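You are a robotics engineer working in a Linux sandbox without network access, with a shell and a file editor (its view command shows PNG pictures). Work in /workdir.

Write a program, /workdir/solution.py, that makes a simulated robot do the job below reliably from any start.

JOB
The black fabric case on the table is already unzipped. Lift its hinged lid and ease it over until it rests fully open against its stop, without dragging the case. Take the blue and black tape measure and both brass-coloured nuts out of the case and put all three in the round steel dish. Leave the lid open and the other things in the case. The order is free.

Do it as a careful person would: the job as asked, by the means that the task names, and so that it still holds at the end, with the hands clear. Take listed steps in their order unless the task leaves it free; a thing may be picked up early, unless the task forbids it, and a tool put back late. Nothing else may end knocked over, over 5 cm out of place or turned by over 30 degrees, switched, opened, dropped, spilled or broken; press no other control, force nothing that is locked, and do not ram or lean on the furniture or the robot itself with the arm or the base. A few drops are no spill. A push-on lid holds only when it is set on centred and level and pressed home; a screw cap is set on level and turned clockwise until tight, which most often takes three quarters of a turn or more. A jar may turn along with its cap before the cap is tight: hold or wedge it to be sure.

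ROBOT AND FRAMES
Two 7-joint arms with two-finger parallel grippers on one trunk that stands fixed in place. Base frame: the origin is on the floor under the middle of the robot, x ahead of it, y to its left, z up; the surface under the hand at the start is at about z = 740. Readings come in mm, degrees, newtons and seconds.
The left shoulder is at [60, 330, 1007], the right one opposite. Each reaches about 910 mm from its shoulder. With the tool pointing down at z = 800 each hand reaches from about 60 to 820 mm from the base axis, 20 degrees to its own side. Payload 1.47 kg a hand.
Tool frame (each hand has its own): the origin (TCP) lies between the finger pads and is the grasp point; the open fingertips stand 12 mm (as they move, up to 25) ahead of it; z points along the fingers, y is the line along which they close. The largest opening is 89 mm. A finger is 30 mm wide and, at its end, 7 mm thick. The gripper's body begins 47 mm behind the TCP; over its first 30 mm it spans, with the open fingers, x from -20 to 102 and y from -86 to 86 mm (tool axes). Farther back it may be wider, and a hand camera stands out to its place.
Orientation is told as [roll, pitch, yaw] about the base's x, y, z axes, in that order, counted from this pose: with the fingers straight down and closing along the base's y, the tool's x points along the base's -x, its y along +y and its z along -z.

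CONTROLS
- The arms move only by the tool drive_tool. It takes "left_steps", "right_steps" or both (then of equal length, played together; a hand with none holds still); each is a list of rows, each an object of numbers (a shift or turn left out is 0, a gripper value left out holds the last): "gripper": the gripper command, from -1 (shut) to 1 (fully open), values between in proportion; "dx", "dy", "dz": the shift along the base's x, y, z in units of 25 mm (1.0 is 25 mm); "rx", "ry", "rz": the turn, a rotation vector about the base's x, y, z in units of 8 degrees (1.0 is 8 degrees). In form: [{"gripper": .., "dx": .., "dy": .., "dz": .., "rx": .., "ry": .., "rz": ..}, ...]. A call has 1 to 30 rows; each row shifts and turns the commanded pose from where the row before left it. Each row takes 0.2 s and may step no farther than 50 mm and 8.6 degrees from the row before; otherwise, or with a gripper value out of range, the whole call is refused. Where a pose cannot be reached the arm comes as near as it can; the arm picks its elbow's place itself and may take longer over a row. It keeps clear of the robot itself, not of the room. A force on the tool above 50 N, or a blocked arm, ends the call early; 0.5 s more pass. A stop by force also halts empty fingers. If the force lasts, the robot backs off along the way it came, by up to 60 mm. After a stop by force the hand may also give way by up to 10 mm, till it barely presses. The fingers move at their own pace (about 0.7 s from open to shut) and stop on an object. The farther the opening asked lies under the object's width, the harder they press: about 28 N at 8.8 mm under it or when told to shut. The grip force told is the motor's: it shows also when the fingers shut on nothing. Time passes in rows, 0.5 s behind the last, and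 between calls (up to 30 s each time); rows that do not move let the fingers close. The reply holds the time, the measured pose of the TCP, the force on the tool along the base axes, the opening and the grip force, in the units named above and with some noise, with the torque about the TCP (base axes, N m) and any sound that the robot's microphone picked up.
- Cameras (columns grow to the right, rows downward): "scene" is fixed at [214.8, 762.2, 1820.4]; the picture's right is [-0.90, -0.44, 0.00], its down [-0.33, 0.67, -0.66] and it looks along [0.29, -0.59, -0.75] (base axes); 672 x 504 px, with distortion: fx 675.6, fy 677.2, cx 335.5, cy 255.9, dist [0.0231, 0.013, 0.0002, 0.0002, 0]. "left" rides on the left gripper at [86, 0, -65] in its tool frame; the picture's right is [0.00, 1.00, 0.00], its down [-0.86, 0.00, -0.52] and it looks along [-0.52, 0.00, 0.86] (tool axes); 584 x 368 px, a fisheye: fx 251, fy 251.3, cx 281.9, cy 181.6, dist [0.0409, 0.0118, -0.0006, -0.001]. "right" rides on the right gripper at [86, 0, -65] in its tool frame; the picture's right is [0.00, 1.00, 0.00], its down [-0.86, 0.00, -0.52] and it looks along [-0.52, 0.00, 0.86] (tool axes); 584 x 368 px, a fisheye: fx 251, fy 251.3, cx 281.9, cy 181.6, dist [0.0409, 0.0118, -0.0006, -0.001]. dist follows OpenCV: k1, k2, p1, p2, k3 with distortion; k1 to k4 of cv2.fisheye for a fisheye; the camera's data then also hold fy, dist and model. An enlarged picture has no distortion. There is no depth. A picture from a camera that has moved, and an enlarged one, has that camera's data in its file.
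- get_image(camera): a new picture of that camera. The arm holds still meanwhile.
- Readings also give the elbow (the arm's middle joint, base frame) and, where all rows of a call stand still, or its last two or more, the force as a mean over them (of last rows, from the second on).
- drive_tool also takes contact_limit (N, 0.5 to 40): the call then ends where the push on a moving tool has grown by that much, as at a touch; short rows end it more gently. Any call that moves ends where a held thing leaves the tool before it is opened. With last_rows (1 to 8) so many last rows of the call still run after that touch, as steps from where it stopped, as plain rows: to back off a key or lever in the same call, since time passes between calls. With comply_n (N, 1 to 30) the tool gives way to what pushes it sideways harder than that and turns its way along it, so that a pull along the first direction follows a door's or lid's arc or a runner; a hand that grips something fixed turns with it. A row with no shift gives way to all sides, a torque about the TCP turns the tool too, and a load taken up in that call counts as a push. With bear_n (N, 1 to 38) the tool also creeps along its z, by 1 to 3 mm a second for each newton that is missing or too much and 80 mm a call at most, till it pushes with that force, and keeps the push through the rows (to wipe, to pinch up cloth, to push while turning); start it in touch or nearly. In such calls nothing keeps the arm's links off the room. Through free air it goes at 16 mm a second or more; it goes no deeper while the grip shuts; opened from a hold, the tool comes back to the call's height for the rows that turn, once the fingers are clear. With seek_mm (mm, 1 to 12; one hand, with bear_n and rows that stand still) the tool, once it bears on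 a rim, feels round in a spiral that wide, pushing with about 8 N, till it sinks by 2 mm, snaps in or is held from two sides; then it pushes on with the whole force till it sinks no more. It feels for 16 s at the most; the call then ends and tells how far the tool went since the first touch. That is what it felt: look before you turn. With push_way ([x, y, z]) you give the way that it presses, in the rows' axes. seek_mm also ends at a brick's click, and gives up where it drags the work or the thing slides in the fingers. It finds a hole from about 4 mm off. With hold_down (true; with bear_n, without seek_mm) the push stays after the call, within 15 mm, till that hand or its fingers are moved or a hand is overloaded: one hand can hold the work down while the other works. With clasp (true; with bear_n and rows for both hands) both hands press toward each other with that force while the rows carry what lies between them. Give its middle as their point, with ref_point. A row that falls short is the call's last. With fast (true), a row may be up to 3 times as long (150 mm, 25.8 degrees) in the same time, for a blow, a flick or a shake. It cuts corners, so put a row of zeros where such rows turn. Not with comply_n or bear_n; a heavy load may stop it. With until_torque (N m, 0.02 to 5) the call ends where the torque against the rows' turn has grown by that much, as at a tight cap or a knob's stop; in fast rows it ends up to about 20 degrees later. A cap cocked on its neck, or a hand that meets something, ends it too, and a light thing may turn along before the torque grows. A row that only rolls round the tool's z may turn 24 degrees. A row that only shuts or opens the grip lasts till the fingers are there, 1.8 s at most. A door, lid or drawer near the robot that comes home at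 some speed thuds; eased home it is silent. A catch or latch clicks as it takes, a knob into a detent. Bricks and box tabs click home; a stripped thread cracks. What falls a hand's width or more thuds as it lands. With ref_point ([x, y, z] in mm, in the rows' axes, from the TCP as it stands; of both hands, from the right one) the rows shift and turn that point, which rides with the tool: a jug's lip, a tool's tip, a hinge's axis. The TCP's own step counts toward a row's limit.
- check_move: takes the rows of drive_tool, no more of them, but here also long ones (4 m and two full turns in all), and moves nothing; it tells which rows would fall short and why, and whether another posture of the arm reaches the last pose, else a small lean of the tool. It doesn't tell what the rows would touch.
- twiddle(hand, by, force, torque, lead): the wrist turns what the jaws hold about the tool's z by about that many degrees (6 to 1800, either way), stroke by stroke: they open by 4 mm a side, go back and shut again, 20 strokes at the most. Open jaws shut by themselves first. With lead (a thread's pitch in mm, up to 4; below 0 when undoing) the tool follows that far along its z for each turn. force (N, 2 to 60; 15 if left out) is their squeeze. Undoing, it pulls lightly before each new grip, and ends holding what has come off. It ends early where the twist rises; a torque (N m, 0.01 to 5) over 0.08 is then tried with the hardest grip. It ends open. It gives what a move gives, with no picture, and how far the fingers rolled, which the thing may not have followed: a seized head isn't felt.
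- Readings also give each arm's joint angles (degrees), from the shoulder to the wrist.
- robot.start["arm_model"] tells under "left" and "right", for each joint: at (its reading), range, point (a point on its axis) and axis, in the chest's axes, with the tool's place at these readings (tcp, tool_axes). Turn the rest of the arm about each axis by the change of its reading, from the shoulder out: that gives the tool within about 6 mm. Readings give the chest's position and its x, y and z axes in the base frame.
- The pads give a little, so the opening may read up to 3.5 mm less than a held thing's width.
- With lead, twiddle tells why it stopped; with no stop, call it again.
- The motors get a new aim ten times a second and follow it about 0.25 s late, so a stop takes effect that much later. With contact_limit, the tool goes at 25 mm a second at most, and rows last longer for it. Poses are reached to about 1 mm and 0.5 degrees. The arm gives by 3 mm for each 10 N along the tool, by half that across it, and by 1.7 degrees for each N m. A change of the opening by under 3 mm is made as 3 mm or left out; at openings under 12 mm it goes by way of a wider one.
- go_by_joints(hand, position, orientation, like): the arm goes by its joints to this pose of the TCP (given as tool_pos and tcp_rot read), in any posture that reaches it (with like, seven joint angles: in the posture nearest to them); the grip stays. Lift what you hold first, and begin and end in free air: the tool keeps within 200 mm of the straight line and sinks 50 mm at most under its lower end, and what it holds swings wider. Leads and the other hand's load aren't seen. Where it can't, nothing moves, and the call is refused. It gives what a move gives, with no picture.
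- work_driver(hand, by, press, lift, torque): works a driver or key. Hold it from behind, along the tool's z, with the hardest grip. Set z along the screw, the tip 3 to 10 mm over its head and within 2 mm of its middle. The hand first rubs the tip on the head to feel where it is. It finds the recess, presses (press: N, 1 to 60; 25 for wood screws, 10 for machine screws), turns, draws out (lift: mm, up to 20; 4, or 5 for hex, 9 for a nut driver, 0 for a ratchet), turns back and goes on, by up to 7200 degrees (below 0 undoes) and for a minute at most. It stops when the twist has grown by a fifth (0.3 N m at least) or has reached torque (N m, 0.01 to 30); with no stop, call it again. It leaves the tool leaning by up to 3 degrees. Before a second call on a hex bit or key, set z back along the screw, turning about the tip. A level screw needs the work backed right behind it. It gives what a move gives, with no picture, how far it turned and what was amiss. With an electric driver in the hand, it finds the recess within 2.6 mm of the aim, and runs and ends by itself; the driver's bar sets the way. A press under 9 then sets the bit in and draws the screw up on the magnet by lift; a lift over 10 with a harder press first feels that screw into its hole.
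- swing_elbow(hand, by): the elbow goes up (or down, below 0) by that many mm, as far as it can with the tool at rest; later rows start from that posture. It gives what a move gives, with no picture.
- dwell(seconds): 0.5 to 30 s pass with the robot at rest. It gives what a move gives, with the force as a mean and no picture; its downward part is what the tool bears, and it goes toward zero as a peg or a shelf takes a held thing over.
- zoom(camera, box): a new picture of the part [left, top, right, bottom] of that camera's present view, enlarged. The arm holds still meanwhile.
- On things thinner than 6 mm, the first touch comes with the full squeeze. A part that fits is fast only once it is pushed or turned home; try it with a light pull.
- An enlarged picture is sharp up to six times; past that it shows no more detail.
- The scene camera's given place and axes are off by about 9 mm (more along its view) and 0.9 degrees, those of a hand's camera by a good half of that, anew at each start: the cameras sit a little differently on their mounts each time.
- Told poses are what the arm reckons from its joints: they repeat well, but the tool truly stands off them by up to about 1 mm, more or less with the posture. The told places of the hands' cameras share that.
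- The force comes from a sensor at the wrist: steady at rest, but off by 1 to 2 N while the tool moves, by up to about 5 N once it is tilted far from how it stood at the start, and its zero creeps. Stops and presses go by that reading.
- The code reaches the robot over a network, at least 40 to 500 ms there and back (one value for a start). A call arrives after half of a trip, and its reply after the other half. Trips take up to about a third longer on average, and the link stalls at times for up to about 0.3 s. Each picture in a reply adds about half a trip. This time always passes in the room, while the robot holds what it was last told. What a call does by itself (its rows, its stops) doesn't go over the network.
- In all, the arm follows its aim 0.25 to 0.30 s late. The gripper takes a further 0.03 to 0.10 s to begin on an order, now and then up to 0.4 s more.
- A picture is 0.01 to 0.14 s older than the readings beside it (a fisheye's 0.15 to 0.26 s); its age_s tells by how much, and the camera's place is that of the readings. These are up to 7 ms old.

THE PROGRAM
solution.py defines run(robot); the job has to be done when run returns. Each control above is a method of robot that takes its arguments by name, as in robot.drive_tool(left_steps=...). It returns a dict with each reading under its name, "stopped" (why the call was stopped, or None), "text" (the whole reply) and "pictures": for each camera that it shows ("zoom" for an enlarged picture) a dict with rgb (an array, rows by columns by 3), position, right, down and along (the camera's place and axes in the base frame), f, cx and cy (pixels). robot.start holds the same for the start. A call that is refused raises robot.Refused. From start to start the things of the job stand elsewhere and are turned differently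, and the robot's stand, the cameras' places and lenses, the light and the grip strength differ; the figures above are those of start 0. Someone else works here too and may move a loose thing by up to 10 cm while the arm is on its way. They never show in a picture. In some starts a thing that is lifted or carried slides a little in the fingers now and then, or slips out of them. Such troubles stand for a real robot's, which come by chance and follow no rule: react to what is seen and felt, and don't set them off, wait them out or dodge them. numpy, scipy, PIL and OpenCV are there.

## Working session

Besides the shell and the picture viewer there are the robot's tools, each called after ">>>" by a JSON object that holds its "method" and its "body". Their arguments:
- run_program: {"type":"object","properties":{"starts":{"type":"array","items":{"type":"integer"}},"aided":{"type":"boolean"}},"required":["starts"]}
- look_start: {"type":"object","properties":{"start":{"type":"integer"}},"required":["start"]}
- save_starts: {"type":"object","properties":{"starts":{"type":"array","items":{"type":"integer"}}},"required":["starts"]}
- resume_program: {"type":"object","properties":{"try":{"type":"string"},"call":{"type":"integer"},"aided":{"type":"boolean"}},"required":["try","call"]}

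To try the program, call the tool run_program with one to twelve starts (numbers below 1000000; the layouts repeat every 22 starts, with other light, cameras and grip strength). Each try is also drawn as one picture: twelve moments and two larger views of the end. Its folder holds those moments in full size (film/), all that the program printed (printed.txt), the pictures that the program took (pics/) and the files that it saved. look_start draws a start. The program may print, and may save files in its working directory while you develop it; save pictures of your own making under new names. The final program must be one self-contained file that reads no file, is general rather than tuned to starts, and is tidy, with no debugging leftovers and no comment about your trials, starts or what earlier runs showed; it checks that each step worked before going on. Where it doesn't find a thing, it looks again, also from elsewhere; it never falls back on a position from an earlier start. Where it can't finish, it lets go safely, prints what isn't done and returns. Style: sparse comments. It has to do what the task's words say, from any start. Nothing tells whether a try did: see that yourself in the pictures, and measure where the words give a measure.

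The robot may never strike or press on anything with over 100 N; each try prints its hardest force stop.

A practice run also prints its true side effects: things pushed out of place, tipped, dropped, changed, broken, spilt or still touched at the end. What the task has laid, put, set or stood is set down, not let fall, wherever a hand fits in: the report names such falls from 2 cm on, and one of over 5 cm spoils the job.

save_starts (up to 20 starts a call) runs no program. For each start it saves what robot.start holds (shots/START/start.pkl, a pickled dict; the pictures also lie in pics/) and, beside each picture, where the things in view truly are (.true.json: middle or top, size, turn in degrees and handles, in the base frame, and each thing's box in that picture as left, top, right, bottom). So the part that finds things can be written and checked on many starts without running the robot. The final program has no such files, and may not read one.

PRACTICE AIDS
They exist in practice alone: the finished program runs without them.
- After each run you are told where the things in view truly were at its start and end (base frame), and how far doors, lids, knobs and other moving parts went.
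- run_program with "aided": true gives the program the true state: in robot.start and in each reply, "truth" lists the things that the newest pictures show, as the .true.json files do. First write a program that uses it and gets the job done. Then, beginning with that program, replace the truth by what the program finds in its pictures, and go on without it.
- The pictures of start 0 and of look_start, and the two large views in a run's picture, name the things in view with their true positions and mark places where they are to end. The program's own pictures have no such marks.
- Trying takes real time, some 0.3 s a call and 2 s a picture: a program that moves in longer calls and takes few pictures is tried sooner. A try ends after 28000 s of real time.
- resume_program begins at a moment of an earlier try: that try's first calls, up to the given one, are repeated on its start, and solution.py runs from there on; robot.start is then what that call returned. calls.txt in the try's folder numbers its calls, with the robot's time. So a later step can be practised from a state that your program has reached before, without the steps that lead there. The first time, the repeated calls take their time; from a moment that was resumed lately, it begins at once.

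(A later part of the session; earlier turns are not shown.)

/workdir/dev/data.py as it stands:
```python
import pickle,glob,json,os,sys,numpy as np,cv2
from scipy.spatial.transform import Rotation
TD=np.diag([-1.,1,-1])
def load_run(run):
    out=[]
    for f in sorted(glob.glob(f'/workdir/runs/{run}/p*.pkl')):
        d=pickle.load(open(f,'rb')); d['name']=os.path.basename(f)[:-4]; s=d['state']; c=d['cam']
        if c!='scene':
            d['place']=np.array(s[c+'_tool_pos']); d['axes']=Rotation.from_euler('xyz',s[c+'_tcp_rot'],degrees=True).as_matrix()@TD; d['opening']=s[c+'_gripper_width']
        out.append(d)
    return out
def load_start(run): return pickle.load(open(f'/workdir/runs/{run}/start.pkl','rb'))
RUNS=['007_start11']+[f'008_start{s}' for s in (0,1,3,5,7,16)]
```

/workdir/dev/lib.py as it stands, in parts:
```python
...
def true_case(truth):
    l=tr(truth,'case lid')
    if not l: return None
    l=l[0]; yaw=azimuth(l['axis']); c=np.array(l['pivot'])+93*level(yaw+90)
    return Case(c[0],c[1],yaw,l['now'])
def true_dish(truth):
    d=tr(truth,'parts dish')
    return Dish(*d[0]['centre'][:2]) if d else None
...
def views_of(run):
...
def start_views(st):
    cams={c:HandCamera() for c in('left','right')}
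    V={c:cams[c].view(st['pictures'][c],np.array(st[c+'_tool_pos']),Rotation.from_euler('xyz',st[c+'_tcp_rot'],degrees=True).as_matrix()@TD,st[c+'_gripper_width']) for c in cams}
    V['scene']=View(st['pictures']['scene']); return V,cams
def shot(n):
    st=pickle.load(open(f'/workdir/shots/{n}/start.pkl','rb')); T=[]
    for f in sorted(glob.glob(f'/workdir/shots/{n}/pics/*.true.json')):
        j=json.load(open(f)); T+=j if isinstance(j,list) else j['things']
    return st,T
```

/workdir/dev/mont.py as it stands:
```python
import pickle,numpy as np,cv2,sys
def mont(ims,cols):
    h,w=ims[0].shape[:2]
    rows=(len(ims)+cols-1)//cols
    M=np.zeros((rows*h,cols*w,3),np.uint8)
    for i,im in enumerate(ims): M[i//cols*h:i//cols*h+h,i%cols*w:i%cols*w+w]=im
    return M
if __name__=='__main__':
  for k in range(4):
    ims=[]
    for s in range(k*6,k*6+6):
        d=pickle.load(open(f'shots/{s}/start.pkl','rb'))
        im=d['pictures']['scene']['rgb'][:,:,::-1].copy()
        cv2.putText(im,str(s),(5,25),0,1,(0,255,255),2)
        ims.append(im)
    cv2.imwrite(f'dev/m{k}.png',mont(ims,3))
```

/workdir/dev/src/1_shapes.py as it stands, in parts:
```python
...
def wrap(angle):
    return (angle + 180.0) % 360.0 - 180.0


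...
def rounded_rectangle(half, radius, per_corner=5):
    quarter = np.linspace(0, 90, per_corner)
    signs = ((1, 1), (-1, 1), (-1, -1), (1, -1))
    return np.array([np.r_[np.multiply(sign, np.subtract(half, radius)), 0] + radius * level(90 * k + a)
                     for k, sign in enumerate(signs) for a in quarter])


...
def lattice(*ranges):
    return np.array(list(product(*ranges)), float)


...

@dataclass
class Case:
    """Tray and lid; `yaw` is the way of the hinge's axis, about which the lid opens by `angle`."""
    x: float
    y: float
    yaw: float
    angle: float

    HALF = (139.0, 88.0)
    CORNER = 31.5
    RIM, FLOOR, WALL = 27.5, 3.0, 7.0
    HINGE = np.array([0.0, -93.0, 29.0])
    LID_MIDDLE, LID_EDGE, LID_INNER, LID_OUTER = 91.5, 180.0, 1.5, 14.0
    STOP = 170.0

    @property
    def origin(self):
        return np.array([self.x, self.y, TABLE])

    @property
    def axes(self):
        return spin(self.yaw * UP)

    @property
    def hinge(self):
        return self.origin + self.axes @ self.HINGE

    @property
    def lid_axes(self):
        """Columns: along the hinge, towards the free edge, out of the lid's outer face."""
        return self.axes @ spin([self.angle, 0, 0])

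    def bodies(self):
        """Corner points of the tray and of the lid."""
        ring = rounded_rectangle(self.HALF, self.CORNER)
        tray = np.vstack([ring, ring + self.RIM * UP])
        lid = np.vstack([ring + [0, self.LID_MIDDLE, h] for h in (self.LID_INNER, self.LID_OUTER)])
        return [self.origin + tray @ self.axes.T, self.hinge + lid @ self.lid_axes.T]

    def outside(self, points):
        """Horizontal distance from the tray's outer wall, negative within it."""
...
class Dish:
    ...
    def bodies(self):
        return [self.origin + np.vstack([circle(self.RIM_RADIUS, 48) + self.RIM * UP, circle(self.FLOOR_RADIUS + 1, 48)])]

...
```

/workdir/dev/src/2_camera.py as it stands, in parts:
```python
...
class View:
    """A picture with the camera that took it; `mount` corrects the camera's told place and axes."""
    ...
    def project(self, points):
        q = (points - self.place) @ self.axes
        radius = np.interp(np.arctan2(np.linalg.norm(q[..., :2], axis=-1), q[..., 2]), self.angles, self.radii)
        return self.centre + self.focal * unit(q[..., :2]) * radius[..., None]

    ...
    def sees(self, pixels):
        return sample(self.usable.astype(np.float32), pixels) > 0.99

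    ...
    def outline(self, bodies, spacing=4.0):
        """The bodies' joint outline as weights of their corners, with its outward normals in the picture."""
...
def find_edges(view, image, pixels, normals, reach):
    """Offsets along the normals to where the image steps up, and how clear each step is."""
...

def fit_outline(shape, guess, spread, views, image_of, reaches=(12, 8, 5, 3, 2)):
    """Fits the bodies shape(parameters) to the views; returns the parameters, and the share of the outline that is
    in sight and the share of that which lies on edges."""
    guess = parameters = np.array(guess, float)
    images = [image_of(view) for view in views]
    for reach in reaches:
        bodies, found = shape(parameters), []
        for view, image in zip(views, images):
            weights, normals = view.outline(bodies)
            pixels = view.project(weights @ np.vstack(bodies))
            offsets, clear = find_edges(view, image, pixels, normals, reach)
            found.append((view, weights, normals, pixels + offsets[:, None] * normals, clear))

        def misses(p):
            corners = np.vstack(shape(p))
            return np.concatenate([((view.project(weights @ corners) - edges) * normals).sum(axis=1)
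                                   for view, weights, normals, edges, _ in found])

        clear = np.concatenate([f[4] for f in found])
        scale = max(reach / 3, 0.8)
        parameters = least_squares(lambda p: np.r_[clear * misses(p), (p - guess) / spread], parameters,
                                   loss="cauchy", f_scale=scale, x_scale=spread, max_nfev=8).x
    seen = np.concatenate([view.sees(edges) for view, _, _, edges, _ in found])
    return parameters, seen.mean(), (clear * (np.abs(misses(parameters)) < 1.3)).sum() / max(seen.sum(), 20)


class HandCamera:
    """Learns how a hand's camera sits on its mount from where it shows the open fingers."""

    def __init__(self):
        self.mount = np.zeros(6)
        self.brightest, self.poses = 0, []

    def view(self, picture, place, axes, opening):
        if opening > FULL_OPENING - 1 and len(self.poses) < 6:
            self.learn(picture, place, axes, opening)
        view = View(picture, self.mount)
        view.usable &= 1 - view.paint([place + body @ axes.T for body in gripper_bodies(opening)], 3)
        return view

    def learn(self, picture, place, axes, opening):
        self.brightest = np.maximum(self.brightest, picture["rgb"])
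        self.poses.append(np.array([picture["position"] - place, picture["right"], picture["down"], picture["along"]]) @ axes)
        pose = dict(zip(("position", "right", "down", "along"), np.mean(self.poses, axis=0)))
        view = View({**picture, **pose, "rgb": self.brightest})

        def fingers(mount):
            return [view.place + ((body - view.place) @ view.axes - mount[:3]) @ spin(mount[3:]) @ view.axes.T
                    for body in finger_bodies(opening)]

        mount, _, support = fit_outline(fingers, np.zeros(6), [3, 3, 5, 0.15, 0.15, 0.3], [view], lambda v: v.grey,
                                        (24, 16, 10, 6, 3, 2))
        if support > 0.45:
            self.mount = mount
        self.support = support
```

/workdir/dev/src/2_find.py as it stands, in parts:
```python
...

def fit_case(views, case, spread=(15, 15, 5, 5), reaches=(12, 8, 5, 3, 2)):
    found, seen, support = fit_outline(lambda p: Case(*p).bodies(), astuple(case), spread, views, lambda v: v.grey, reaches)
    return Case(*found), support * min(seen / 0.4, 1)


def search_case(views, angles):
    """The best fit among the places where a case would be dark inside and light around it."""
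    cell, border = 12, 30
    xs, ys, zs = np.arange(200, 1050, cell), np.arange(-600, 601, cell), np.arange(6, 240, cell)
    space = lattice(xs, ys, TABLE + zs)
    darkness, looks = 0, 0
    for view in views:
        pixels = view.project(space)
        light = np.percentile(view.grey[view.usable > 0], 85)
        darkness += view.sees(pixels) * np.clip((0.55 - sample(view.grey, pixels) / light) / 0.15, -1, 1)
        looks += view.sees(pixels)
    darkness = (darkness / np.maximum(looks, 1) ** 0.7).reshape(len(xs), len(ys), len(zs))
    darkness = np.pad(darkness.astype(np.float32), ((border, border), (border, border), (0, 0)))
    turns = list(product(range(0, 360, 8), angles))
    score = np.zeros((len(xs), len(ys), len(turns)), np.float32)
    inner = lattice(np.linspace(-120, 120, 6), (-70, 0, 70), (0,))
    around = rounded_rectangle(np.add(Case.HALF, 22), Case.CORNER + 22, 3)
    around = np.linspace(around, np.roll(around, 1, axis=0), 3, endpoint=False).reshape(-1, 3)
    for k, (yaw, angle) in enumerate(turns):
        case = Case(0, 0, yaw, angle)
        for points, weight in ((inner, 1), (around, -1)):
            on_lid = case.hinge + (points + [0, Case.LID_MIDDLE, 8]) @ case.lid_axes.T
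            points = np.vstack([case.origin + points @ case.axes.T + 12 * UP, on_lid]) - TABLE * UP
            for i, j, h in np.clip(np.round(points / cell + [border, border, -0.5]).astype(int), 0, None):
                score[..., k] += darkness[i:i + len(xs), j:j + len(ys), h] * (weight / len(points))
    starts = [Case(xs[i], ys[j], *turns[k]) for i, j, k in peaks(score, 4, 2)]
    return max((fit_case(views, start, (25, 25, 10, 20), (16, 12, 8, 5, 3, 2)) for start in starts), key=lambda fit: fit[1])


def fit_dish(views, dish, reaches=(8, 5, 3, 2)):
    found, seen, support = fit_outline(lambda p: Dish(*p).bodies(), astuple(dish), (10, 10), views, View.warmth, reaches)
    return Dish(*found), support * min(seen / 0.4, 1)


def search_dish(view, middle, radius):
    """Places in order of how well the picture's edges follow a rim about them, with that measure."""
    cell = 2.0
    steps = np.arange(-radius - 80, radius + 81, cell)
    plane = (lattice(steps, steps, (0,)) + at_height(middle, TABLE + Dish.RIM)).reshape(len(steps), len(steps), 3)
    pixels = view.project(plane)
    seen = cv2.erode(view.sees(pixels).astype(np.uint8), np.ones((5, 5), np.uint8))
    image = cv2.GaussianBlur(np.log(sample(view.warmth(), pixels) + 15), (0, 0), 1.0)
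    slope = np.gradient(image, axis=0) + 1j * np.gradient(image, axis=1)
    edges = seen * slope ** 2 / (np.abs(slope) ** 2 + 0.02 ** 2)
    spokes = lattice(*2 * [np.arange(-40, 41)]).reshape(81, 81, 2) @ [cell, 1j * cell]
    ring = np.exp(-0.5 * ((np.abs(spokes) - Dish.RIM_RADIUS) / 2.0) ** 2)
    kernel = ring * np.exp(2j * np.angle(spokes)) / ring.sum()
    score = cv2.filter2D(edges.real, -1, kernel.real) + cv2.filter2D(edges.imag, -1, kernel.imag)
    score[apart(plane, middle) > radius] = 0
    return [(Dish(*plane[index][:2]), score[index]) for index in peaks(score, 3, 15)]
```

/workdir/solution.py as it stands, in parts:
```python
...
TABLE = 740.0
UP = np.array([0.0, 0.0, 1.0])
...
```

```bash
cd /workdir/dev; python3 - <<'EOF'
s=open('src/2_find.py').read()
s=s.replace('''def search_case(views, angles):
    """The best fit among the places where a case would be dark inside and light around it."""''','''def guess_cases(views, angles):
    """For each lid angle and either way round, where a case would best be dark inside and light around it."""''')
a=s.index('    turns = list(product(range(0, 360, 8), angles))'); b=s.index('def fit_dish')
s=s[:a]+'''    inner = lattice(np.linspace(-120, 120, 6), (-70, 0, 70), (0,))
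    around = rounded_rectangle(np.add(Case.HALF, 22), Case.CORNER + 22, 3)
    around = np.linspace(around, np.roll(around, 1, axis=0), 3, endpoint=False).reshape(-1, 3)
    yaws, guesses = np.arange(0, 360, 6), []
    for angle in angles:
        score = np.zeros((len(yaws), len(xs), len(ys)), np.float32)
        for (k, yaw), (points, weight) in product(enumerate(yaws), ((inner, 1), (around, -1))):
            case = Case(0, 0, yaw, angle)
            on_lid = case.hinge + (points + [0, Case.LID_MIDDLE, 8]) @ case.lid_axes.T
            points = np.vstack([case.origin + points @ case.axes.T + 12 * UP, on_lid]) - TABLE * UP
            for i, j, h in np.clip(np.round(points / cell + [border, border, -0.5]).astype(int), 0, None):
                score[k] += darkness[h, i:i + len(xs), j:j + len(ys)] * (weight / len(points))
        for _ in range(2):
            k, i, j = np.unravel_index(np.argmax(score), score.shape)
            guesses.append((score[k, i, j], Case(xs[i], ys[j], yaws[k], angle)))
            score[np.abs(wrap(yaws - yaws[k])) < 60] = -np.inf
    return [case for _, case in sorted(guesses, key=lambda guess: -guess[0])]


def search_case(views, angles):
    fits = [fit_case(views, guess, (25, 25, 10, 15), (16, 12, 8, 5, 3, 2)) for guess in guess_cases(views, angles)]
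    return max(fits, key=lambda fit: fit[1])


'''+s[b:]
s=s.replace("darkness = np.pad(darkness.astype(np.float32), ((border, border), (border, border), (0, 0)))","darkness = np.pad(darkness.astype(np.float32).transpose(2, 0, 1), ((0, 0), (border, border), (border, border)))")
open('src/2_find.py','w').write(s)
EOF
cat > t_start.py <<'EOF'
from lib import *
import time
np.set_printoptions(suppress=True)
def err(f,c):
    e=np.subtract(astuple(f),astuple(c)); e[2]=wrap(e[2]); return e.round(1)
for n in range(int(sys.argv[1]),int(sys.argv[2])):
    st,T=shot(n); V,cams=start_views(st); c=true_case(T); d=true_dish(T); t=time.time()
    G=guess_cases(list(V.values()),(15,50,90,165)); t1=time.time()-t
    F=sorted([fit_case([V['left'],V['right']],g,(25,25,10,15),(16,12,8,5,3,2)) for g in G],key=lambda f:-f[1])
    print(n,err(G[0],c),'|',*[f'{err(f,c)} {s:.2f}' for f,s in F[:3]],f't{t1:.1f} {time.time()-t:.1f}',flush=True)
EOF
(OMP_NUM_THREADS=1 python3 t_start.py 0 20 > a.txt 2>&1 &  OMP_NUM_THREADS=1 python3 t_start.py 20 40 > b.txt 2>&1; wait); cat a.txt b.txt
```

```text
0 [ -15.5   -7.9 -174.1    0.4] | [ 2.3 -3.1 -0.5 -0.8] 0.73 [  3.7  -7.3 179.4 -43.8] 0.72 [  4.3  -7.4  -1.  -48. ] 0.65 t0.3 1.0
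1 [ -15.5   -7.9 -174.1    0.4] | [-7.5 -1.3 -0.2 -0.6] 0.72 [ -3.5  -4.5 179.9 -41.6] 0.71 [ -3.7  -4.4  -0.3 -33.9] 0.71 t0.3 1.0
2 [ -15.5  -19.9 -174.1  -34.6] | [-0.6 -4.4 -0.  -0.5] 0.89 [  1.5 -10.9  -1.4 -48.7] 0.73 [  1.2 -10.  178.5 -46.2] 0.70 t0.3 1.1
3 [ -3.5  -7.9  -6.1 -34.6] | [-8.2 -3.8  0.2 -1.5] 0.68 [ -0.5  -7.9 178.9 -46.2] 0.57 [ 88.9  60.5 -89.5 124. ] 0.44 t0.3 1.1
4 [-13.5 -19.9 179.9 -34.6] | [-0.5  0.4  0.6 -0.5] 0.65 [ -19.7   -7.4 -179.7  -39.3] 0.51 [  0.2  -1.3   0.5 -53.1] 0.47 t0.3 1.1
5 [ -13.5   -7.9 -168.1  -34.6] | [ 0.2 -2.7 -0.1 -1. ] 0.92 [  0.9  -4.9 179.8 -44.4] 0.67 [  1.5  -7.6  -1.1 -51.1] 0.64 t0.2 1.0
6 [-13.5 -19.9 179.9   0.4] | [ 1.8  1.9  0.3 -0.7] 0.81 [   2.6   -1.1 -179.9  -43.4] 0.68 [  3.3  -2.1  -1.1 -48.7] 0.67 t0.3 1.1
7 [-3.5  4.1 -0.1  0.4] | [-1.2 -0.2  0.7 -1.1] 0.62 [ -0.   -2.8   0.8 -35.3] 0.55 [  -0.2   -2.8 -180.   -44.7] 0.52 t0.2 1.0
8 [ -3.5  -7.9 179.9 -34.6] | [ 0.1  1.   0.5 -1.2] 0.73 [  3.   -3.4 179.6 -48.1] 0.56 [  2.4  -3.1 177.7  -4. ] 0.52 t0.2 1.0
9 [ -15.5  -19.9 -174.1  -34.6] | [ 0.6 -4.3 -0.5 -1.2] 0.73 [ 0.6 -4.4 -0.5 -1.2] 0.73 [  1.9  -8.7 179.6 -44.9] 0.58 t0.2 1.0
10 [ -13.5   -7.9 -174.1    0.4] | [ -4.9  -6.   -0.4 -33. ] 0.61 [  -5.    -5.7 -179.5  -43.2] 0.60 [-9.6 -2.   0.3 -0.5] 0.53 t0.3 1.1
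11 [ -13.5   -7.9 -168.1  -34.6] | [ -2.5  -2.9 179.7 -46.3] 0.64 [-41.4 -60.5  90.5 132.7] 0.43 [ -2.4  -5.4 177.5  43.8] 0.41 t0.2 1.1
12 [  -3.5    4.1 -174.1    0.4] | [ 0.8  1.   0.2 -1.3] 0.75 [  5.5  -6.4  -1.1 -49.1] 0.73 [  6.3  -6.5 179.4 -48.4] 0.65 t0.3 1.0
13 [ -3.5  -7.9 -12.1 -34.6] | [-2.8  2.3  1.1 -1.5] 0.84 [-2.8  2.3  1.1 -1.5] 0.83 [  -1.6   -1.3 -179.7  -46.6] 0.59 t0.3 1.0
14 [-39.5 -19.9 179.9 -34.6] | [-3.1 -3.4  0.7 -1.6] 0.82 [  -2.2   -6.6 -179.9  -45.6] 0.64 [ -1.7  -8.5  -0.4 -49.7] 0.64 t0.3 1.0
15 [ -13.5   -7.9 -174.1    0.4] | [-3.8 -0.2  1.3 -1.1] 0.81 [ -2.1  -5.9  -0.9 -52. ] 0.72 [ -2.3  -4.7 179.6 -44.9] 0.72 t0.3 1.1
16 [  8.5  -7.9  -6.1 -34.6] | [-1.5  0.1 -0.1 -1.6] 0.74 [-1.4  0.2 -0.1 -1.6] 0.74 [ -0.1  -4.7 179.6 -46.4] 0.54 t0.3 1.0
17 [ -3.5  -7.9 173.9 -34.6] | [ -3.8  -6.6  -0.3 -50.3] 0.70 [-5.1 -0.7  0.6 -1.1] 0.68 [  -3.8   -6.4 -179.9  -46.8] 0.60 t0.3 1.1
18 [ -1.5 -19.9  -0.1 -34.6] | [-1.9 -2.3 -0.1 -1.3] 0.79 [  0.1  -9.2  -0.4 -49.5] 0.54 [   1.2  -11.1 -179.9   -6.2] 0.52 t0.3 1.0
19 [ -15.5    4.1 -174.1  -34.6] | [-5.3  1.5  1.5 -0.8] 0.73 [  1.4   0.3   0.2 -33.1] 0.60 [  1.8  -0.4 179.8 -45.8] 0.54 t0.3 1.1
20 [ -13.5   -5.9 -174.1    0.4] | [ 1.2 -1.9  0.3 -1.3] 0.59 [   1.8   -3.1 -179.6  -44.3] 0.56 [  1.7  -3.2  -0.1 -26. ] 0.56 t0.3 1.1
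21 [-15.5 -19.9 179.9 -34.6] | [ 1.1 -0.4  0.1 -1.7] 0.80 [ 1.1 -0.4  0.1 -1.7] 0.80 [  2.8  -3.8 179.7 -46.5] 0.57 t0.3 1.1
22 [ 8.5  4.1 -0.1  0.4] | [-2.1  1.2  1.1 -0.8] 0.77 [ -1.2  -3.2  -0.2 -26.6] 0.75 [ -0.5  -5.6 179.5 -46.8] 0.74 t0.3 1.1
23 [-3.5  4.1 -0.1  0.4] | [-0.5 -0.7  0.1 -0.8] 0.92 [  1.   -4.9 179.5 -43.4] 0.76 [  1.2  -5.5 178.7  -9.4] 0.58 t0.3 1.1
24 [ -3.5   4.1 179.9   0.4] | [ 1.2 -3.  -0.3 -1.2] 0.66 [  1.4  -4.1 180.  -44.6] 0.61 [  1.3  -3.9  -0.3 -59.5] 0.44 t0.3 1.0
25 [ -27.5    4.1 -144.1  -34.6] | [-17.  -10.7   1.3 -50.1] 0.49 [   2.4   -3.4 -177.8   -7.9] 0.44 [  2.9  -6.3 179.7  48.9] 0.39 t0.3 1.1
26 [-13.5  -7.9 179.9 -34.6] | [ 0.7 -0.5  0.4 -0.9] 0.89 [  1.5  -3.8 179.7 -44.6] 0.77 [  1.8  -5.  178.6   6.8] 0.50 t0.3 1.0
27 [ -13.5  -19.9 -168.1  -34.6] | [   2.    -3.7 -179.9  -44.9] 0.63 [  3.7 -10.4  -0.9 -51.2] 0.58 [  3.9 -10.8 176.3   6.8] 0.47 t0.3 1.1
28 [ -1.5  -7.9 -12.1 -34.6] | [-3.7 -3.7  1.  -2.4] 0.70 [ -3.9  -2.6   0.  -28.2] 0.58 [ -1.9 -11.3 178.3   5.4] 0.51 t0.3 1.1
29 [ -15.5   -7.9 -138.1  -34.6] | [ 1.9 -3.3  0.3 -0.9] 0.86 [  4.6 -11.3  -0.3 -47.4] 0.66 [  -2.6   -3.9 -157.5  -56.6] 0.24 t0.2 1.1
30 [  -3.5    4.1 -174.1    0.4] | [  1.   -5.5  -1.  -46.5] 0.74 [  0.9  -5.4 179.2  -9.9] 0.63 [  1.   -6.9 177.8  41.3] 0.52 t0.3 1.0
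31 [ -15.5    4.1 -174.1    0.4] | [ -0.3  -4.2 179.5 -44.9] 0.76 [-1.2 -1.8 -0.2 -1.1] 0.70 [ -0.1  -4.6 179.3  -5.3] 0.58 t0.3 1.0
32 [  -1.5   -7.9 -174.1    0.4] | [ 4.7 -0.7 -0.8 -0.9] 0.72 [  5.4  -4.  179.6 -42.8] 0.67 [  5.6  -4.1  -0.7 -46.5] 0.60 t0.3 1.0
33 [ -13.5   -7.9 -174.1  -34.6] | [-5.8 -4.8  0.5 -0.6] 0.65 [ -5.1  -8.5   0.6 -43.5] 0.56 [  -5.3   -9.9 -178.4  -65.6] 0.52 t0.3 1.1
34 [-27.5 -19.9 179.9 -34.6] | [-1.6 -0.4  0.8 -1.3] 0.86 [ -0.7  -3.7  -0.4 -34.9] 0.80 [ -0.5  -4.3 179.8 -44.6] 0.73 t0.2 1.1
35 [ -15.5   -7.9 -174.1  -34.6] | [ -17.9   -8.1 -179.4  -40.1] 0.64 [-2.5 -3.7  0.2 -1.5] 0.63 [ -1.7  -4.7  -0.1 -21. ] 0.58 t0.2 1.1
36 [  8.5  -7.9 179.9   0.4] | [-2.3  3.1  0.5 -0.8] 0.76 [ -0.5  -3.1  -0.9 -48.6] 0.66 [ -0.5  -3.6 179.4 -47.1] 0.60 t0.3 1.0
37 [ -13.5   -7.9 -174.1  -34.6] | [  2.7 -10.    0.6  -1.9] 0.79 [  5.1 -19.7 178.3   7.1] 0.56 [  4.7 -16.3 179.5 -48.1] 0.47 t0.3 1.0
38 [-15.5  -7.9 179.9 -34.6] | [ 1.3 -0.5  0.1 -1.1] 0.64 [ -17.    -5.5 -179.2  -42.6] 0.58 [-16.2  -5.3   1.8 -51.4] 0.56 t0.3 1.1
39 [ -3.5  -7.9 173.9 -34.6] | [ -0.8  -3.9 179.9 -42.6] 0.68 [-2.1  0.3  0.1 -0.7] 0.61 [-2.1  0.4  0.1 -0.7] 0.61 t0.3 1.1
```

```bash
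cd /workdir/dev; cat > t_case.py <<'EOF'
from lib import *
np.set_printoptions(suppress=True)
def err(f,c):
    e=np.subtract(astuple(f),astuple(c)); 
    if len(e)>2: e[2]=wrap(e[2])
    return e.round(1)
for run in RUNS:
    P=views_of(run); V,_=start_views(load_start(run)); c=true_case(P[0]['truth']); g=lambda nm:[p for p in P if nm in p['name']][0]
    for label,vs in (('p01',[V['left'],V['right'],g('p01')['view']]),('p01+5',[g('p01')['view'],g('p05')['view']])):
        F=sorted([fit_case(vs,q,(25,25,10,15),(16,12,8,5,3,2)) for q in guess_cases(vs,(15,50,90,165))],key=lambda f:-f[1])
        other=[(f,s) for f,s in F if np.abs(err(f,c)).max()>12][:1]
        print(run,label,*[f'{err(f,c)} {s:.2f}' for f,s in F[:1]+other])
    out=[]
    for p in P:
        c=true_case(p['truth'])
        if c and any(k in p['name'] for k in('p06','p07','p08','look','hover')) and p['name']>'p05':
            f,s=fit_case([p['view']],replace(c,x=c.x+4,y=c.y-4,angle=c.angle-3)); out.append(f"{p['name']} {err(f,c)} {s:.2f}")
    print('   ',' | '.join(out[:9]))
    out=[]
    for p in P:
        d=true_dish(p['truth'])
        if d and any(k in p['name'] for k in('p02','p04','carry','done','set')):
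            r=search_dish(p['view'],d.origin+[30,20,0],150); f,s=fit_dish([p['view']],r[0][0]); out.append(f"{p['name'][:9]} {err(f,d)} {r[0][1]:.2f}/{r[1][1]:.2f} {s:.2f}")
    print('   ',' | '.join(out[:11]))
EOF
python3 t_case.py
```

```text
007_start11 p01 [  -0.6  -11.1 -180.    23.7] 0.45 [  -0.6  -11.1 -180.    23.7] 0.45
007_start11 p01+5 [ 1.3  0.9 -0.1 -2.1] 0.69 [  2.   -1.8  -0.  -27.3] 0.56
    p05_lidlook [ 0.5  1.9  0.3 -2.1] 0.83 | p06_lidlook [ 0.1  0.1  0.2 -1.6] 0.89 | p07_lid [-0.4  0.3  0.1 -0.7] 0.85 | p08_lid [-1.2  3.6  0.3 -1. ] 0.65 | p09_look [ 0.7  0.7  0.  -0.3] 0.74 | p10_look [1.1 0.7 0.1 0.4] 0.72 | p11_look [ 0.4 -0.5  0.1 -1.2] 0.72 | p12_hover_tape [ 1.3  1.6  0.1 -0.8] 0.63 | p19_look [ 0.9  0.7  0.1 -0.4] 0.75
    p02_park [ 1.3 -0.6] 0.93/0.27 1.00 | p04_lidlo [0.3 1.3] 0.92/0.27 0.84 | p16_carry [-0.1 -0.3] 0.66/0.27 0.88 | p17_set_t [-0.5  0.1] 0.59/0.26 0.96 | p18_done_ [ 0.3 -0.1] 0.80/0.36 0.98 | p29_carry [-0.1 -0.5] 0.67/0.28 0.92 | p30_set_n [-0.4  0.3] 0.47/0.23 0.97 | p31_done_ [-0.3 -1. ] 0.78/0.37 0.99 | p37_carry [0.9 0.7] 0.61/0.24 0.84 | p38_set_n [-0.1  0.5] 0.33/0.15 0.38 | p39_done_ [-0.   0.4] 0.59/0.25 0.88
008_start0 p01 [ 2.   0.5 -0.5 -0.2] 0.80 [  2.8  -7.5  -1.1 -56.9] 0.60
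008_start0 p01+5 [ 1.9  0.7  0.  -0.5] 0.86 [ -4.8  -9.3  -0.8 -47. ] 0.54
    p05_lidlook [ 2.1  0.   0.2 -1.7] 0.81 | p06_lidlook [ 0.2 -0.1  0.1 -1.4] 0.92 | p07_lid [ 1.1  0.2  0.  -0.3] 0.84 | p08_lid [ 0.1  2.5  0.5 -1.3] 0.82 | p09_look [ 1.   1.2 -0.2  0.5] 0.75 | p10_look [ 1.4 -0.  -0.4  1.3] 0.80 | p11_look [ 0.1  0.1  0.1 -0. ] 0.54 | p12_hover_tape [ 0.8  1.4 -0.1  0.9] 0.75 | p20_look [ 1.4  2.1 -0.2  0.6] 0.74
    p02_park [1.9 0.1] 0.87/0.19 0.80 | p04_lidlo [0.1 0.2] 0.87/0.25 0.67 | p17_carry [1.1 0. ] 0.60/0.19 0.75 | p18_set_t [0.3 0.2] 0.56/0.18 0.84 | p19_done_ [1.2 0.2] 0.68/0.19 0.85 | p29_carry [ 1.1 -0.6] 0.59/0.30 0.68 | p30_set_n [ 1.6 -0.8] 0.31/0.21 0.28 | p31_done_ [ 1.8 -0.2] 0.61/0.26 0.77 | p38_carry [1.3 1.4] 0.65/0.20 0.43 | p39_carry [ 1.9 -0. ] 0.68/0.22 0.83 | p40_carry [ 3.  -2.2] 0.53/0.18 0.56
008_start1 p01 [ -6.7  -5.  179.6 -44. ] 0.64 [ -6.7  -5.  179.6 -44. ] 0.64
008_start1 p01+5 [ 1.4  3.1 -0.3  1.6] 0.63 [ -5.7  -6.5 179.7 -44.9] 0.45
    p05_lidlook [ 4.9  3.8 -0.2 -0.8] 0.90 | p06_lidlook [ 3.9 -0.7 -0.2 -1.2] 0.82 | p07_lid [ 0.8 -0.  -0.1 -0.3] 0.85 | p08_lid [ 2.4  1.7 -0.1 -1.2] 0.87 | p09_look [ 1.6 -1.2 -0.  -0.9] 0.78 | p10_look [1.1 2.8 0.  0.8] 0.69 | p11_look [-0.5 -1.6 -0.1 -0.9] 0.68 | p12_hover_tape [0.4 0.3 0.  0.2] 0.73 | p20_look [ 1.1  1.1 -0.2 -0.3] 0.77
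    p02_park [0.4 0.2] 0.89/0.26 0.82 | p04_lidlo [1.4 0.6] 0.91/0.30 0.71 | p17_carry [ 0.1 -1.6] 0.65/0.20 0.69 | p18_set_t [-1.  -0.7] 0.60/0.18 0.97 | p19_done_ [-0.9 -0.5] 0.74/0.23 0.96 | p26_carry [1.2 1.3] 0.75/0.21 0.85 | p27_set_n [-0.2 -0.2] 0.75/0.20 0.91 | p28_done_ [-0.8  1. ] 0.93/0.30 0.83 | p35_carry [-0.9 -0.9] 0.71/0.19 0.91 | p36_set_n [-0.9 -0.8] 0.50/0.23 0.82 | p37_done_ [-1.1 -1. ] 0.74/0.23 0.87
008_start3 p01 [ -2.5  -4.2 179.6 -44.3] 0.59 [ -2.5  -4.2 179.6 -44.3] 0.59
008_start3 p01+5 [  2.4  -2.4  -0.4 -16. ] 0.57 [  2.4  -2.4  -0.4 -16. ] 0.57
    p05_lidlook [ 2.   2.5  0.  -1.1] 0.90 | p06_lidlook [ 1.2  0.3  0.1 -1.1] 0.88 | p07_lid [ 1.7 -0.1 -0.2 -0.2] 0.88 | p08_lid [ 2.2  3.4 -0.1 -1.1] 0.70 | p09_look [ 3.1 -0.5 -0.4 -0.4] 0.77 | p10_look [4.4 2.2 0.3 0.1] 0.68 | p11_look [ 1.2 -5.2 -0.4 -0.6] 0.60 | p12_hover_tape [ 3.2  0.2 -0.2  0.4] 0.74 | p20_look [ 3.6 -1.1 -0.5 -0.4] 0.76
    p02_park [ 3.3 -2.1] 0.93/0.27 0.76 | p04_lidlo [0.6 1.8] 0.93/0.39 0.91 | p17_carry [ 1.6 -0.9] 0.65/0.19 0.89 | p18_set_t [ 0.3 -0.6] 0.62/0.17 0.99 | p19_done_ [ 2.2 -0.9] 0.74/0.19 0.98 | p26_carry [ 2.  -0.4] 0.79/0.23 0.97 | p27_set_n [ 2.1 -0.5] 0.79/0.22 0.96 | p28_done_ [2.7 0.7] 0.96/0.27 0.98 | p35_carry [-1.3 -0.1] 0.80/0.30 0.99 | p36_set_n [-0.5  0.3] 0.50/0.20 0.80 | p37_done_ [-1.1 -0.7] 0.83/0.33 1.01
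008_start5 p01 [ 0.8  0.6 -0.3 -0.4] 0.78 [  0.8  -5.7 180.  -47.5] 0.56
008_start5 p01+5 [ 0.6  3.  -0.2 -0.2] 0.75 [ 12.1  -0.7  -1.2 -42.5] 0.47
    p05_lidlook [-0.8  3.  -0.1 -1.3] 0.79 | p06_lidlook [-0.6  1.3  0.1 -0.9] 0.89 | p07_lid [-1.1  0.4 -0.1  0.1] 0.87 | p08_lid [ 3.7 10.  -2.  -1.7] 0.65 | p09_look [-0.1  2.  -0.2  0.1] 0.76 | p10_look [-0.2 -0.  -0.5  0.9] 0.80 | p11_look [-1.3 -0.8  0.1 -0.4] 0.69 | p12_hover_tape [-0.6  4.2  0.2 -0.2] 0.62 | p20_look [-1.2  1.5 -0.2  0.5] 0.74
    p02_park [-1.5  0.5] 0.93/0.33 1.00 | p04_lidlo [-2.2  2. ] 0.90/0.35 0.97 | p17_carry [-0.5 -0.6] 0.64/0.34 0.88 | p18_set_t [-0.7 -0.3] 0.56/0.24 0.87 | p19_done_ [-0.9 -0.1] 0.79/0.33 0.98 | p29_carry [-1.3  1.1] 0.58/0.33 0.78 | p30_set_n [-1.4 -1.2] 0.31/0.18 0.32 | p31_done_ [-1.1  0.3] 0.55/0.40 0.89 | p44_carry [-20.8  10.5] 0.42/0.25 0.37 | p45_carry [-0.6 -0.3] 0.68/0.28 0.91 | p46_carry [-0.6  0.2] 0.58/0.24 0.75
008_start7 p01 [ 0.8 -1.3 -0.  -0.4] 0.73 [ -9.   -3.9 179.9 -43.2] 0.56
008_start7 p01+5 [ 0.6  0.9 -0.   0.1] 0.72 [ -7.5 -10.7  -0.5 -43.3] 0.49
    p05_lidlook [ 1.5  1.1 -0.3 -1.1] 0.90 | p06_lidlook [-2.7  2.5  0.2 -0.9] 0.79 | p07_lid [-0.1  2.1 -0.1  0.3] 0.82 | p08_lid [-4.2  4.9  0.5 -0.2] 0.89 | p09_look [-0.6  1.8  0.1  0.2] 0.71 | p10_look [0.9 4.  0.2 1.5] 0.78 | p11_look [1.3 5.5 0.5 0.3] 0.50 | p12_hover_tape [0.4 0.7 0.4 0.5] 0.72 | p20_look [ 0.9  1.1  0.  -0.5] 0.76
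    p02_park [-1.7  1.1] 0.93/0.26 0.94 | p04_lidlo [-4.5  1. ] 0.89/0.34 0.83 | p17_carry [-0.7  0.5] 0.62/0.20 0.85 | p18_set_t [-0.9  0.1] 0.62/0.23 0.99 | p19_done_ [-0.6  0.2] 0.75/0.19 0.98 | p26_carry [-0.9  0.5] 0.68/0.25 0.95 | p27_set_n [-1.6  0.5] 0.42/0.19 0.77 | p28_done_ [-0.   0.5] 0.79/0.27 0.99 | p35_carry [-1.9  1.5] 0.38/0.21 0.51 | p43_carry [0.4 0.8] 0.56/0.21 0.82 | p44_set_n [-0.1  0.4] 0.33/0.16 0.46
008_start16 p01 [ 1.6 -2.6 -0.  -0.1] 0.63 [  5.6  -2.4 179.7 -43.5] 0.55
008_start16 p01+5 [ 1.5 -0.8  1.7 -1.1] 0.60 [ -5.   -9.4  -0.  -42.7] 0.40
    p05_lidlook [ 0.5  1.5  0.  -1.3] 0.90 | p06_lidlook [-0.2 -0.2 -0.2 -1.3] 0.81 | p07_lid [ 0.3  0.4 -0.2 -0.2] 0.86 | p08_lid [-1.2  2.   0.4 -1. ] 0.88 | p09_look [ 1.5 -1.6 -0.2 -0.9] 0.77 | p10_look [2.4 2.4 0.1 0.3] 0.80 | p11_look [ 1.1 -3.6 -0.  -1.7] 0.71 | p12_hover_tape [ 2.8 -1.6  0.1 -1.4] 0.72 | p20_look [ 1.6 -2.9 -0.2 -1. ] 0.75
    p02_park [ 1.5 -2.7] 0.89/0.34 0.78 | p04_lidlo [ 0.2 -0.1] 0.90/0.35 0.80 | p17_carry [ 1.9 -2.3] 0.67/0.36 0.73 | p18_set_t [ 1.  -1.8] 0.59/0.27 0.73 | p19_done_ [ 1.8 -2. ] 0.73/0.33 0.87 | p26_carry [ 1.9 -1.8] 0.72/0.20 0.72 | p27_set_n [ 2.5 -1.8] 0.70/0.18 0.46 | p28_done_ [ 2.5 -1.6] 0.97/0.20 0.99 | p35_carry [-0.6 -0.4] 0.75/0.30 0.94 | p36_set_n [-0.5 -0.5] 0.43/0.20 0.53 | p37_done_ [-0.6 -0.4] 0.78/0.37 0.76
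```

```bash
cd /workdir/dev; python3 - <<'EOF'
s=open('src/2_find.py').read()
a=s.index('def search_case'); b=s.index('def fit_dish')
s=s[:a]+'''def best_case(views, guesses):
    return max((fit_case(views, guess) for guess in guesses), key=lambda fit: fit[1])


def search_case(views):
    rough, _ = best_case(views, guess_cases(views, (15, 50, 90, 165)))
    return best_case(views, [rough] + [replace(rough, yaw=wrap(rough.yaw + turn), angle=angle)
                                       for turn in (0, 180) for angle in range(10, 171, 10)])


'''+s[b:]
s=s.replace('''def fit_case(views, case, spread=(15, 15, 5, 5), reaches=(12, 8, 5, 3, 2)):
    found, seen, support = fit_outline(lambda p: Case(*p).bodies(), astuple(case), spread, views, lambda v: v.grey, reaches)''','''def fit_case(views, case):
    found, seen, support = fit_outline(lambda p: Case(*p).bodies(), astuple(case), (20, 20, 8, 8), views,
                                       lambda v: v.grey, (18, 12, 8, 5, 3, 2))''')
open('src/2_find.py','w').write(s)
EOF
cat > t_case2.py <<'EOF'
from lib import *
import time
np.set_printoptions(suppress=True)
def err(f,c):
    e=np.subtract(astuple(f),astuple(c)); e[2]=wrap(e[2]); return e.round(1)
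for run in RUNS:
    P=views_of(run); V,_=start_views(load_start(run)); c=true_case(P[0]['truth']); g=lambda nm:[p for p in P if nm in p['name']][0]
    out=[]
    for label,vs in (('st',[V['left'],V['right']]),('st+p01',[V['left'],V['right'],g('p01')['view']]),('p01+5',[g('p01')['view'],g('p05')['view']]),('p01',[g('p01')['view']]),('p05',[g('p05')['view']]),('p06',[g('p06')['view']]),('p09',[g('p09')['view']])):
        t=time.time(); f,s=search_case(vs)
        out.append(f"{label} {err(f,c if label!='p09' else true_case(g('p09')['truth']))} {s:.2f}")
    print(run,*out,round(time.time()-t,1))
EOF
python3 t_case2.py
```

```text
007_start11 st [-3.9  1.7  0.7 -0.6] 0.77 st+p01 [ 1.  -0.3  0.3 -0.5] 0.71 p01+5 [ 1.3  0.9 -0.1 -2.1] 0.69 p01 [ 1.8 -0.5  0.2 -0.5] 0.98 p05 [ 0.4  1.9  0.3 -2.1] 0.83 p06 [ 0.1  0.1  0.2 -1.6] 0.89 p09 [  0.8   0.5  -0.  -51.7] 0.76 4.0
008_start0 st [ 2.3 -3.1 -0.5 -0.7] 0.73 st+p01 [ 2.   0.5 -0.5 -0.2] 0.80 p01+5 [ 1.9  0.6  0.  -0.5] 0.86 p01 [ 1.8  1.3 -0.4 -0. ] 0.97 p05 [ 2.1  0.   0.2 -1.7] 0.81 p06 [ 0.2 -0.1  0.2 -1.4] 0.92 p09 [ 1.   1.2 -0.2  0.5] 0.75 3.8
008_start1 st [-7.5 -1.3 -0.2 -0.6] 0.73 st+p01 [ -2.7  -4.3  -0.4 -50.8] 0.66 p01+5 [ 1.4  3.2 -0.3  1.6] 0.64 p01 [ 1.9 -2.7 -0.4 -0.2] 0.93 p05 [ 4.9  3.8 -0.2 -0.8] 0.90 p06 [ 3.9 -0.7 -0.2 -1.2] 0.82 p09 [  1.1  -0.3  -0.2 146.2] 0.91 3.9
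008_start3 st [-8.3 -3.8  0.1 -1.5] 0.69 st+p01 [ -2.5  -4.2 179.6 -44.3] 0.60 p01+5 [ 3.5  2.8 -0.2  1.1] 0.60 p01 [ 6.1 -1.5 -0.5 -0.4] 0.93 p05 [ 2.   2.5  0.  -1.1] 0.90 p06 [ 1.2  0.3  0.1 -1.1] 0.87 p09 [  3.3  -0.7  -0.4 -57.5] 0.79 3.8
008_start5 st [ 0.2 -2.7 -0.1 -1. ] 0.92 st+p01 [ 0.9  0.6 -0.3 -0.4] 0.79 p01+5 [ 0.6  3.  -0.2 -0.2] 0.75 p01 [ 1.   1.8 -0.1 -0.2] 0.95 p05 [-0.8  3.  -0.1 -1.3] 0.79 p06 [-0.6  1.3  0.1 -0.9] 0.89 p09 [  -0.1    1.8 -179.9 -212.9] 0.81 4.1
008_start7 st [  0.2  -3.9   0.5 -38.6] 0.64 st+p01 [ 0.8 -1.3 -0.  -0.4] 0.73 p01+5 [ 0.7  0.9 -0.   0.1] 0.72 p01 [ 1.2 -1.4 -0.1 -0.4] 0.96 p05 [ 1.5  1.1 -0.3 -1.1] 0.90 p06 [-2.7  2.5  0.2 -0.9] 0.78 p09 [  -0.4    1.5 -179.3 -213. ] 0.75 4.2
008_start16 st [-1.4  0.2 -0.1 -1.6] 0.74 st+p01 [ 1.6 -2.6 -0.  -0.1] 0.63 p01+5 [1.4 2.  0.1 0.9] 0.60 p01 [-19.5 -59.6 -89.6  -4.7] 0.40 p05 [ 0.5  1.5  0.1 -1.2] 0.92 p06 [-0.2 -0.2 -0.2 -1.3] 0.81 p09 [   1.4   -2.  -180.  -207. ] 0.82 3.9
```

```bash
cd /workdir/dev; python3 - <<'EOF'
s=open('src/2_camera.py').read()
a=s.index('def fit_outline'); b=s.index('class HandCamera')
s=s[:a]+'''@dataclass
class Fit:
    """What was found, and how many points of its outline lie on edges, are in sight, and are there in all."""
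    found: object
    matched: float
    seen: int
    total: int

    @property
    def support(self):
        return self.matched / max(self.seen, 0.4 * self.total, 20)

    @property
    def evidence(self):
        return 2 * self.matched - self.seen


def fit_outline(shape, guess, spread, views, image_of, reaches, slack=1.0):
    """Fits the bodies shape(parameters) to the pictures' edges; each picture may be off by `slack` pixels."""
    count = len(guess)
    guess = parameters = np.r_[guess, np.zeros(2 * len(views))]
    spread = np.r_[spread, np.full(2 * len(views), slack)]
    images = [image_of(view) for view in views]

    def projected(p, weights):
        corners = np.vstack(shape(p[:count]))
        return [view.project(w @ corners) + shift for view, w, shift in zip(views, weights, p[count:].reshape(-1, 2))]

    for reach in reaches:
        weights, normals = zip(*(view.outline(shape(parameters[:count])) for view in views))
        pixels = projected(parameters, weights)
        found = [find_edges(*each, reach) for each in zip(views, images, pixels, normals)]
        offsets, clear = (np.concatenate(part) for part in zip(*found))
        origins, outward = np.vstack(pixels), np.vstack(normals)

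        def misses(p):
            return ((np.vstack(projected(p, weights)) - origins) * outward).sum(axis=1) - offsets

        parameters = least_squares(lambda p: np.r_[clear * misses(p), 2 * (p - guess) / spread], parameters,
                                   loss="cauchy", f_scale=max(reach / 3, 0.8), x_scale=spread, max_nfev=5).x
    seen = sum(view.sees(p).sum() for view, p in zip(views, pixels))
    return Fit(parameters[:count], (clear * (np.abs(misses(parameters)) < 1.5)).sum(), seen, len(clear))


'''+s[b:]
s=s.replace('''        mount, _, support = fit_outline(fingers, np.zeros(6), [3, 3, 5, 0.15, 0.15, 0.3], [view], lambda v: v.grey,
                                        (24, 16, 10, 6, 3, 2))
        if support > 0.45:
            self.mount = mount
        self.support = support''','''        fit = fit_outline(fingers, np.zeros(6), (6, 6, 10, 0.3, 0.3, 0.6), [view], lambda v: v.grey,
                          (24, 16, 10, 6, 3, 2), slack=0.01)
        if fit.support > 0.4:
            self.mount = fit.found
        self.support = fit.support''')
open('src/2_camera.py','w').write(s)
s=open('src/2_find.py').read()
a=s.index('def fit_case'); b=s.index('def guess_cases')
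s=s[:a]+'''def fit_case(views, case):
    def made(p):
        return Case(p[0], p[1], wrap(p[2]), np.clip(p[3], 0, Case.STOP + 5))

    fit = fit_outline(lambda p: made(p).bodies(), astuple(case), (30, 30, 10, 10), views, lambda v: v.grey,
                      (18, 12, 8, 5, 3, 2))
    return replace(fit, found=made(fit.found))


'''+s[b:]
s=s.replace("key=lambda fit: fit[1])","key=lambda fit: fit.evidence)").replace("rough, _ = best_case(views, guess_cases(views, (15, 50, 90, 165)))","rough = best_case(views, guess_cases(views, (15, 50, 90, 165))).found")
a=s.index('def fit_dish'); b=s.index('def search_dish')
s=s[:a]+'''def fit_dish(view, dish):
    fit = fit_outline(lambda p: Dish(*p).bodies(), astuple(dish), (10, 10), [view], View.warmth, (8, 5, 3, 2), slack=0.01)
    return replace(fit, found=Dish(*fit.found))


'''+s[b:]
open('src/2_find.py','w').write(s)
EOF
sed -i 's/t=time.time(); f,s=search_case(vs)/t=time.time(); F=search_case(vs); f,s=F.found,F.support/' t_case2.py; python3 t_case2.py
```

```text
007_start11 st [ 6.4 -2.5  0.1 -0.9] 0.94 st+p01 [ 6.6 -2.4  0.1 -0.7] 0.97 p01+5 [ 2.4 -0.8  0.3 -1.2] 0.84 p01 [ 1.5 -2.3  0.2 -0.6] 0.98 p05 [ 4.5 -8.8  0.  -3.6] 0.92 p06 [ 1.7 -3.5 -0.  -2. ] 0.91 p09 [ 0.5  0.8  0.  -0.3] 0.77 3.9
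008_start0 st [ 5.9 -6.6 -0.3 -1.2] 0.99 st+p01 [ 6.1 -4.3 -0.4 -0.6] 0.97 p01+5 [ 4.6  0.4  0.  -1. ] 0.95 p01 [ 1.9  0.9 -0.3 -0.1] 0.97 p05 [ 7.8  7.6 -0.  -0.2] 0.94 p06 [ 1.8 -4.5 -0.2 -1.8] 0.92 p09 [ 0.8  1.2 -0.2  0.5] 0.78 3.9
008_start1 st [ 6.6 -3.  -0.2 -1.2] 0.98 st+p01 [ 6.4 -2.4 -0.4 -0.4] 0.95 p01+5 [ 0.5  0.9 -0.1 -0.6] 0.93 p01 [ 1.8 -2.2 -0.4 -0.2] 0.97 p05 [ 0.   0.4 -0.  -1.1] 0.96 p06 [-1.4 -4.1 -0.1  2.3] 0.78 p09 [ 1.3 -1.1 -0.  -0.9] 0.80 4.0
008_start3 st [ 7.9 -5.9 -0.5 -1.3] 0.97 st+p01 [ 6.6 -1.4 -0.4 -0.6] 0.94 p01+5 [ 5.2  1.9 -0.2 -0.9] 0.92 p01 [ 6.  -1.2 -0.5 -0.4] 0.95 p05 [ 6.2  5.8 -0.1 -0.6] 0.93 p06 [ 2.3 -3.5 -0.2 -1.5] 0.91 p09 [ 2.9 -0.5 -0.4 -0.4] 0.78 4.0
008_start5 st [ 5.  -3.2 -0.3 -1. ] 0.95 st+p01 [ 4.8 -2.8 -0.2 -0.7] 0.96 p01+5 [ 24.4 -39.5  -0.5  -1.4] 0.83 p01 [ 0.  -2.8 -0.  -0.5] 0.95 p05 [ 6.2 -7.8 -0.4 -2.7] 0.89 p06 [-10.2 -31.7  -1.1  -4.5] 0.89 p09 [-0.1  2.  -0.2  0.1] 0.78 3.9
008_start7 st [ 8.8 -1.   0.4 -0.9] 0.97 st+p01 [  9.6 -19.8  -0.1  -1.2] 0.92 p01+5 [ 4.2  3.5 -0.2 -0.3] 0.95 p01 [ -1.9 -20.9   0.7  -0.9] 0.86 p05 [ 5.5  4.3 -0.3 -0.4] 0.95 p06 [-0.  -5.9 -0.5 -1.8] 0.92 p09 [-4.8  2.5  0.1  0.3] 0.75 4.1
008_start16 st [ 6.   0.1 -0.3 -1.1] 0.97 st+p01 [ 5.   1.3 -0.2 -0.4] 0.97 p01+5 [ 3.   3.4  0.  -0.7] 0.93 p01 [-33.6  -3.7   0.  -10.9] 0.47 p05 [ 3.   3.5  0.  -0.9] 0.95 p06 [ 1.  -3.8 -0.4 -1.7] 0.90 p09 [ 1.5 -1.6 -0.2 -1. ] 0.80 4.4
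```

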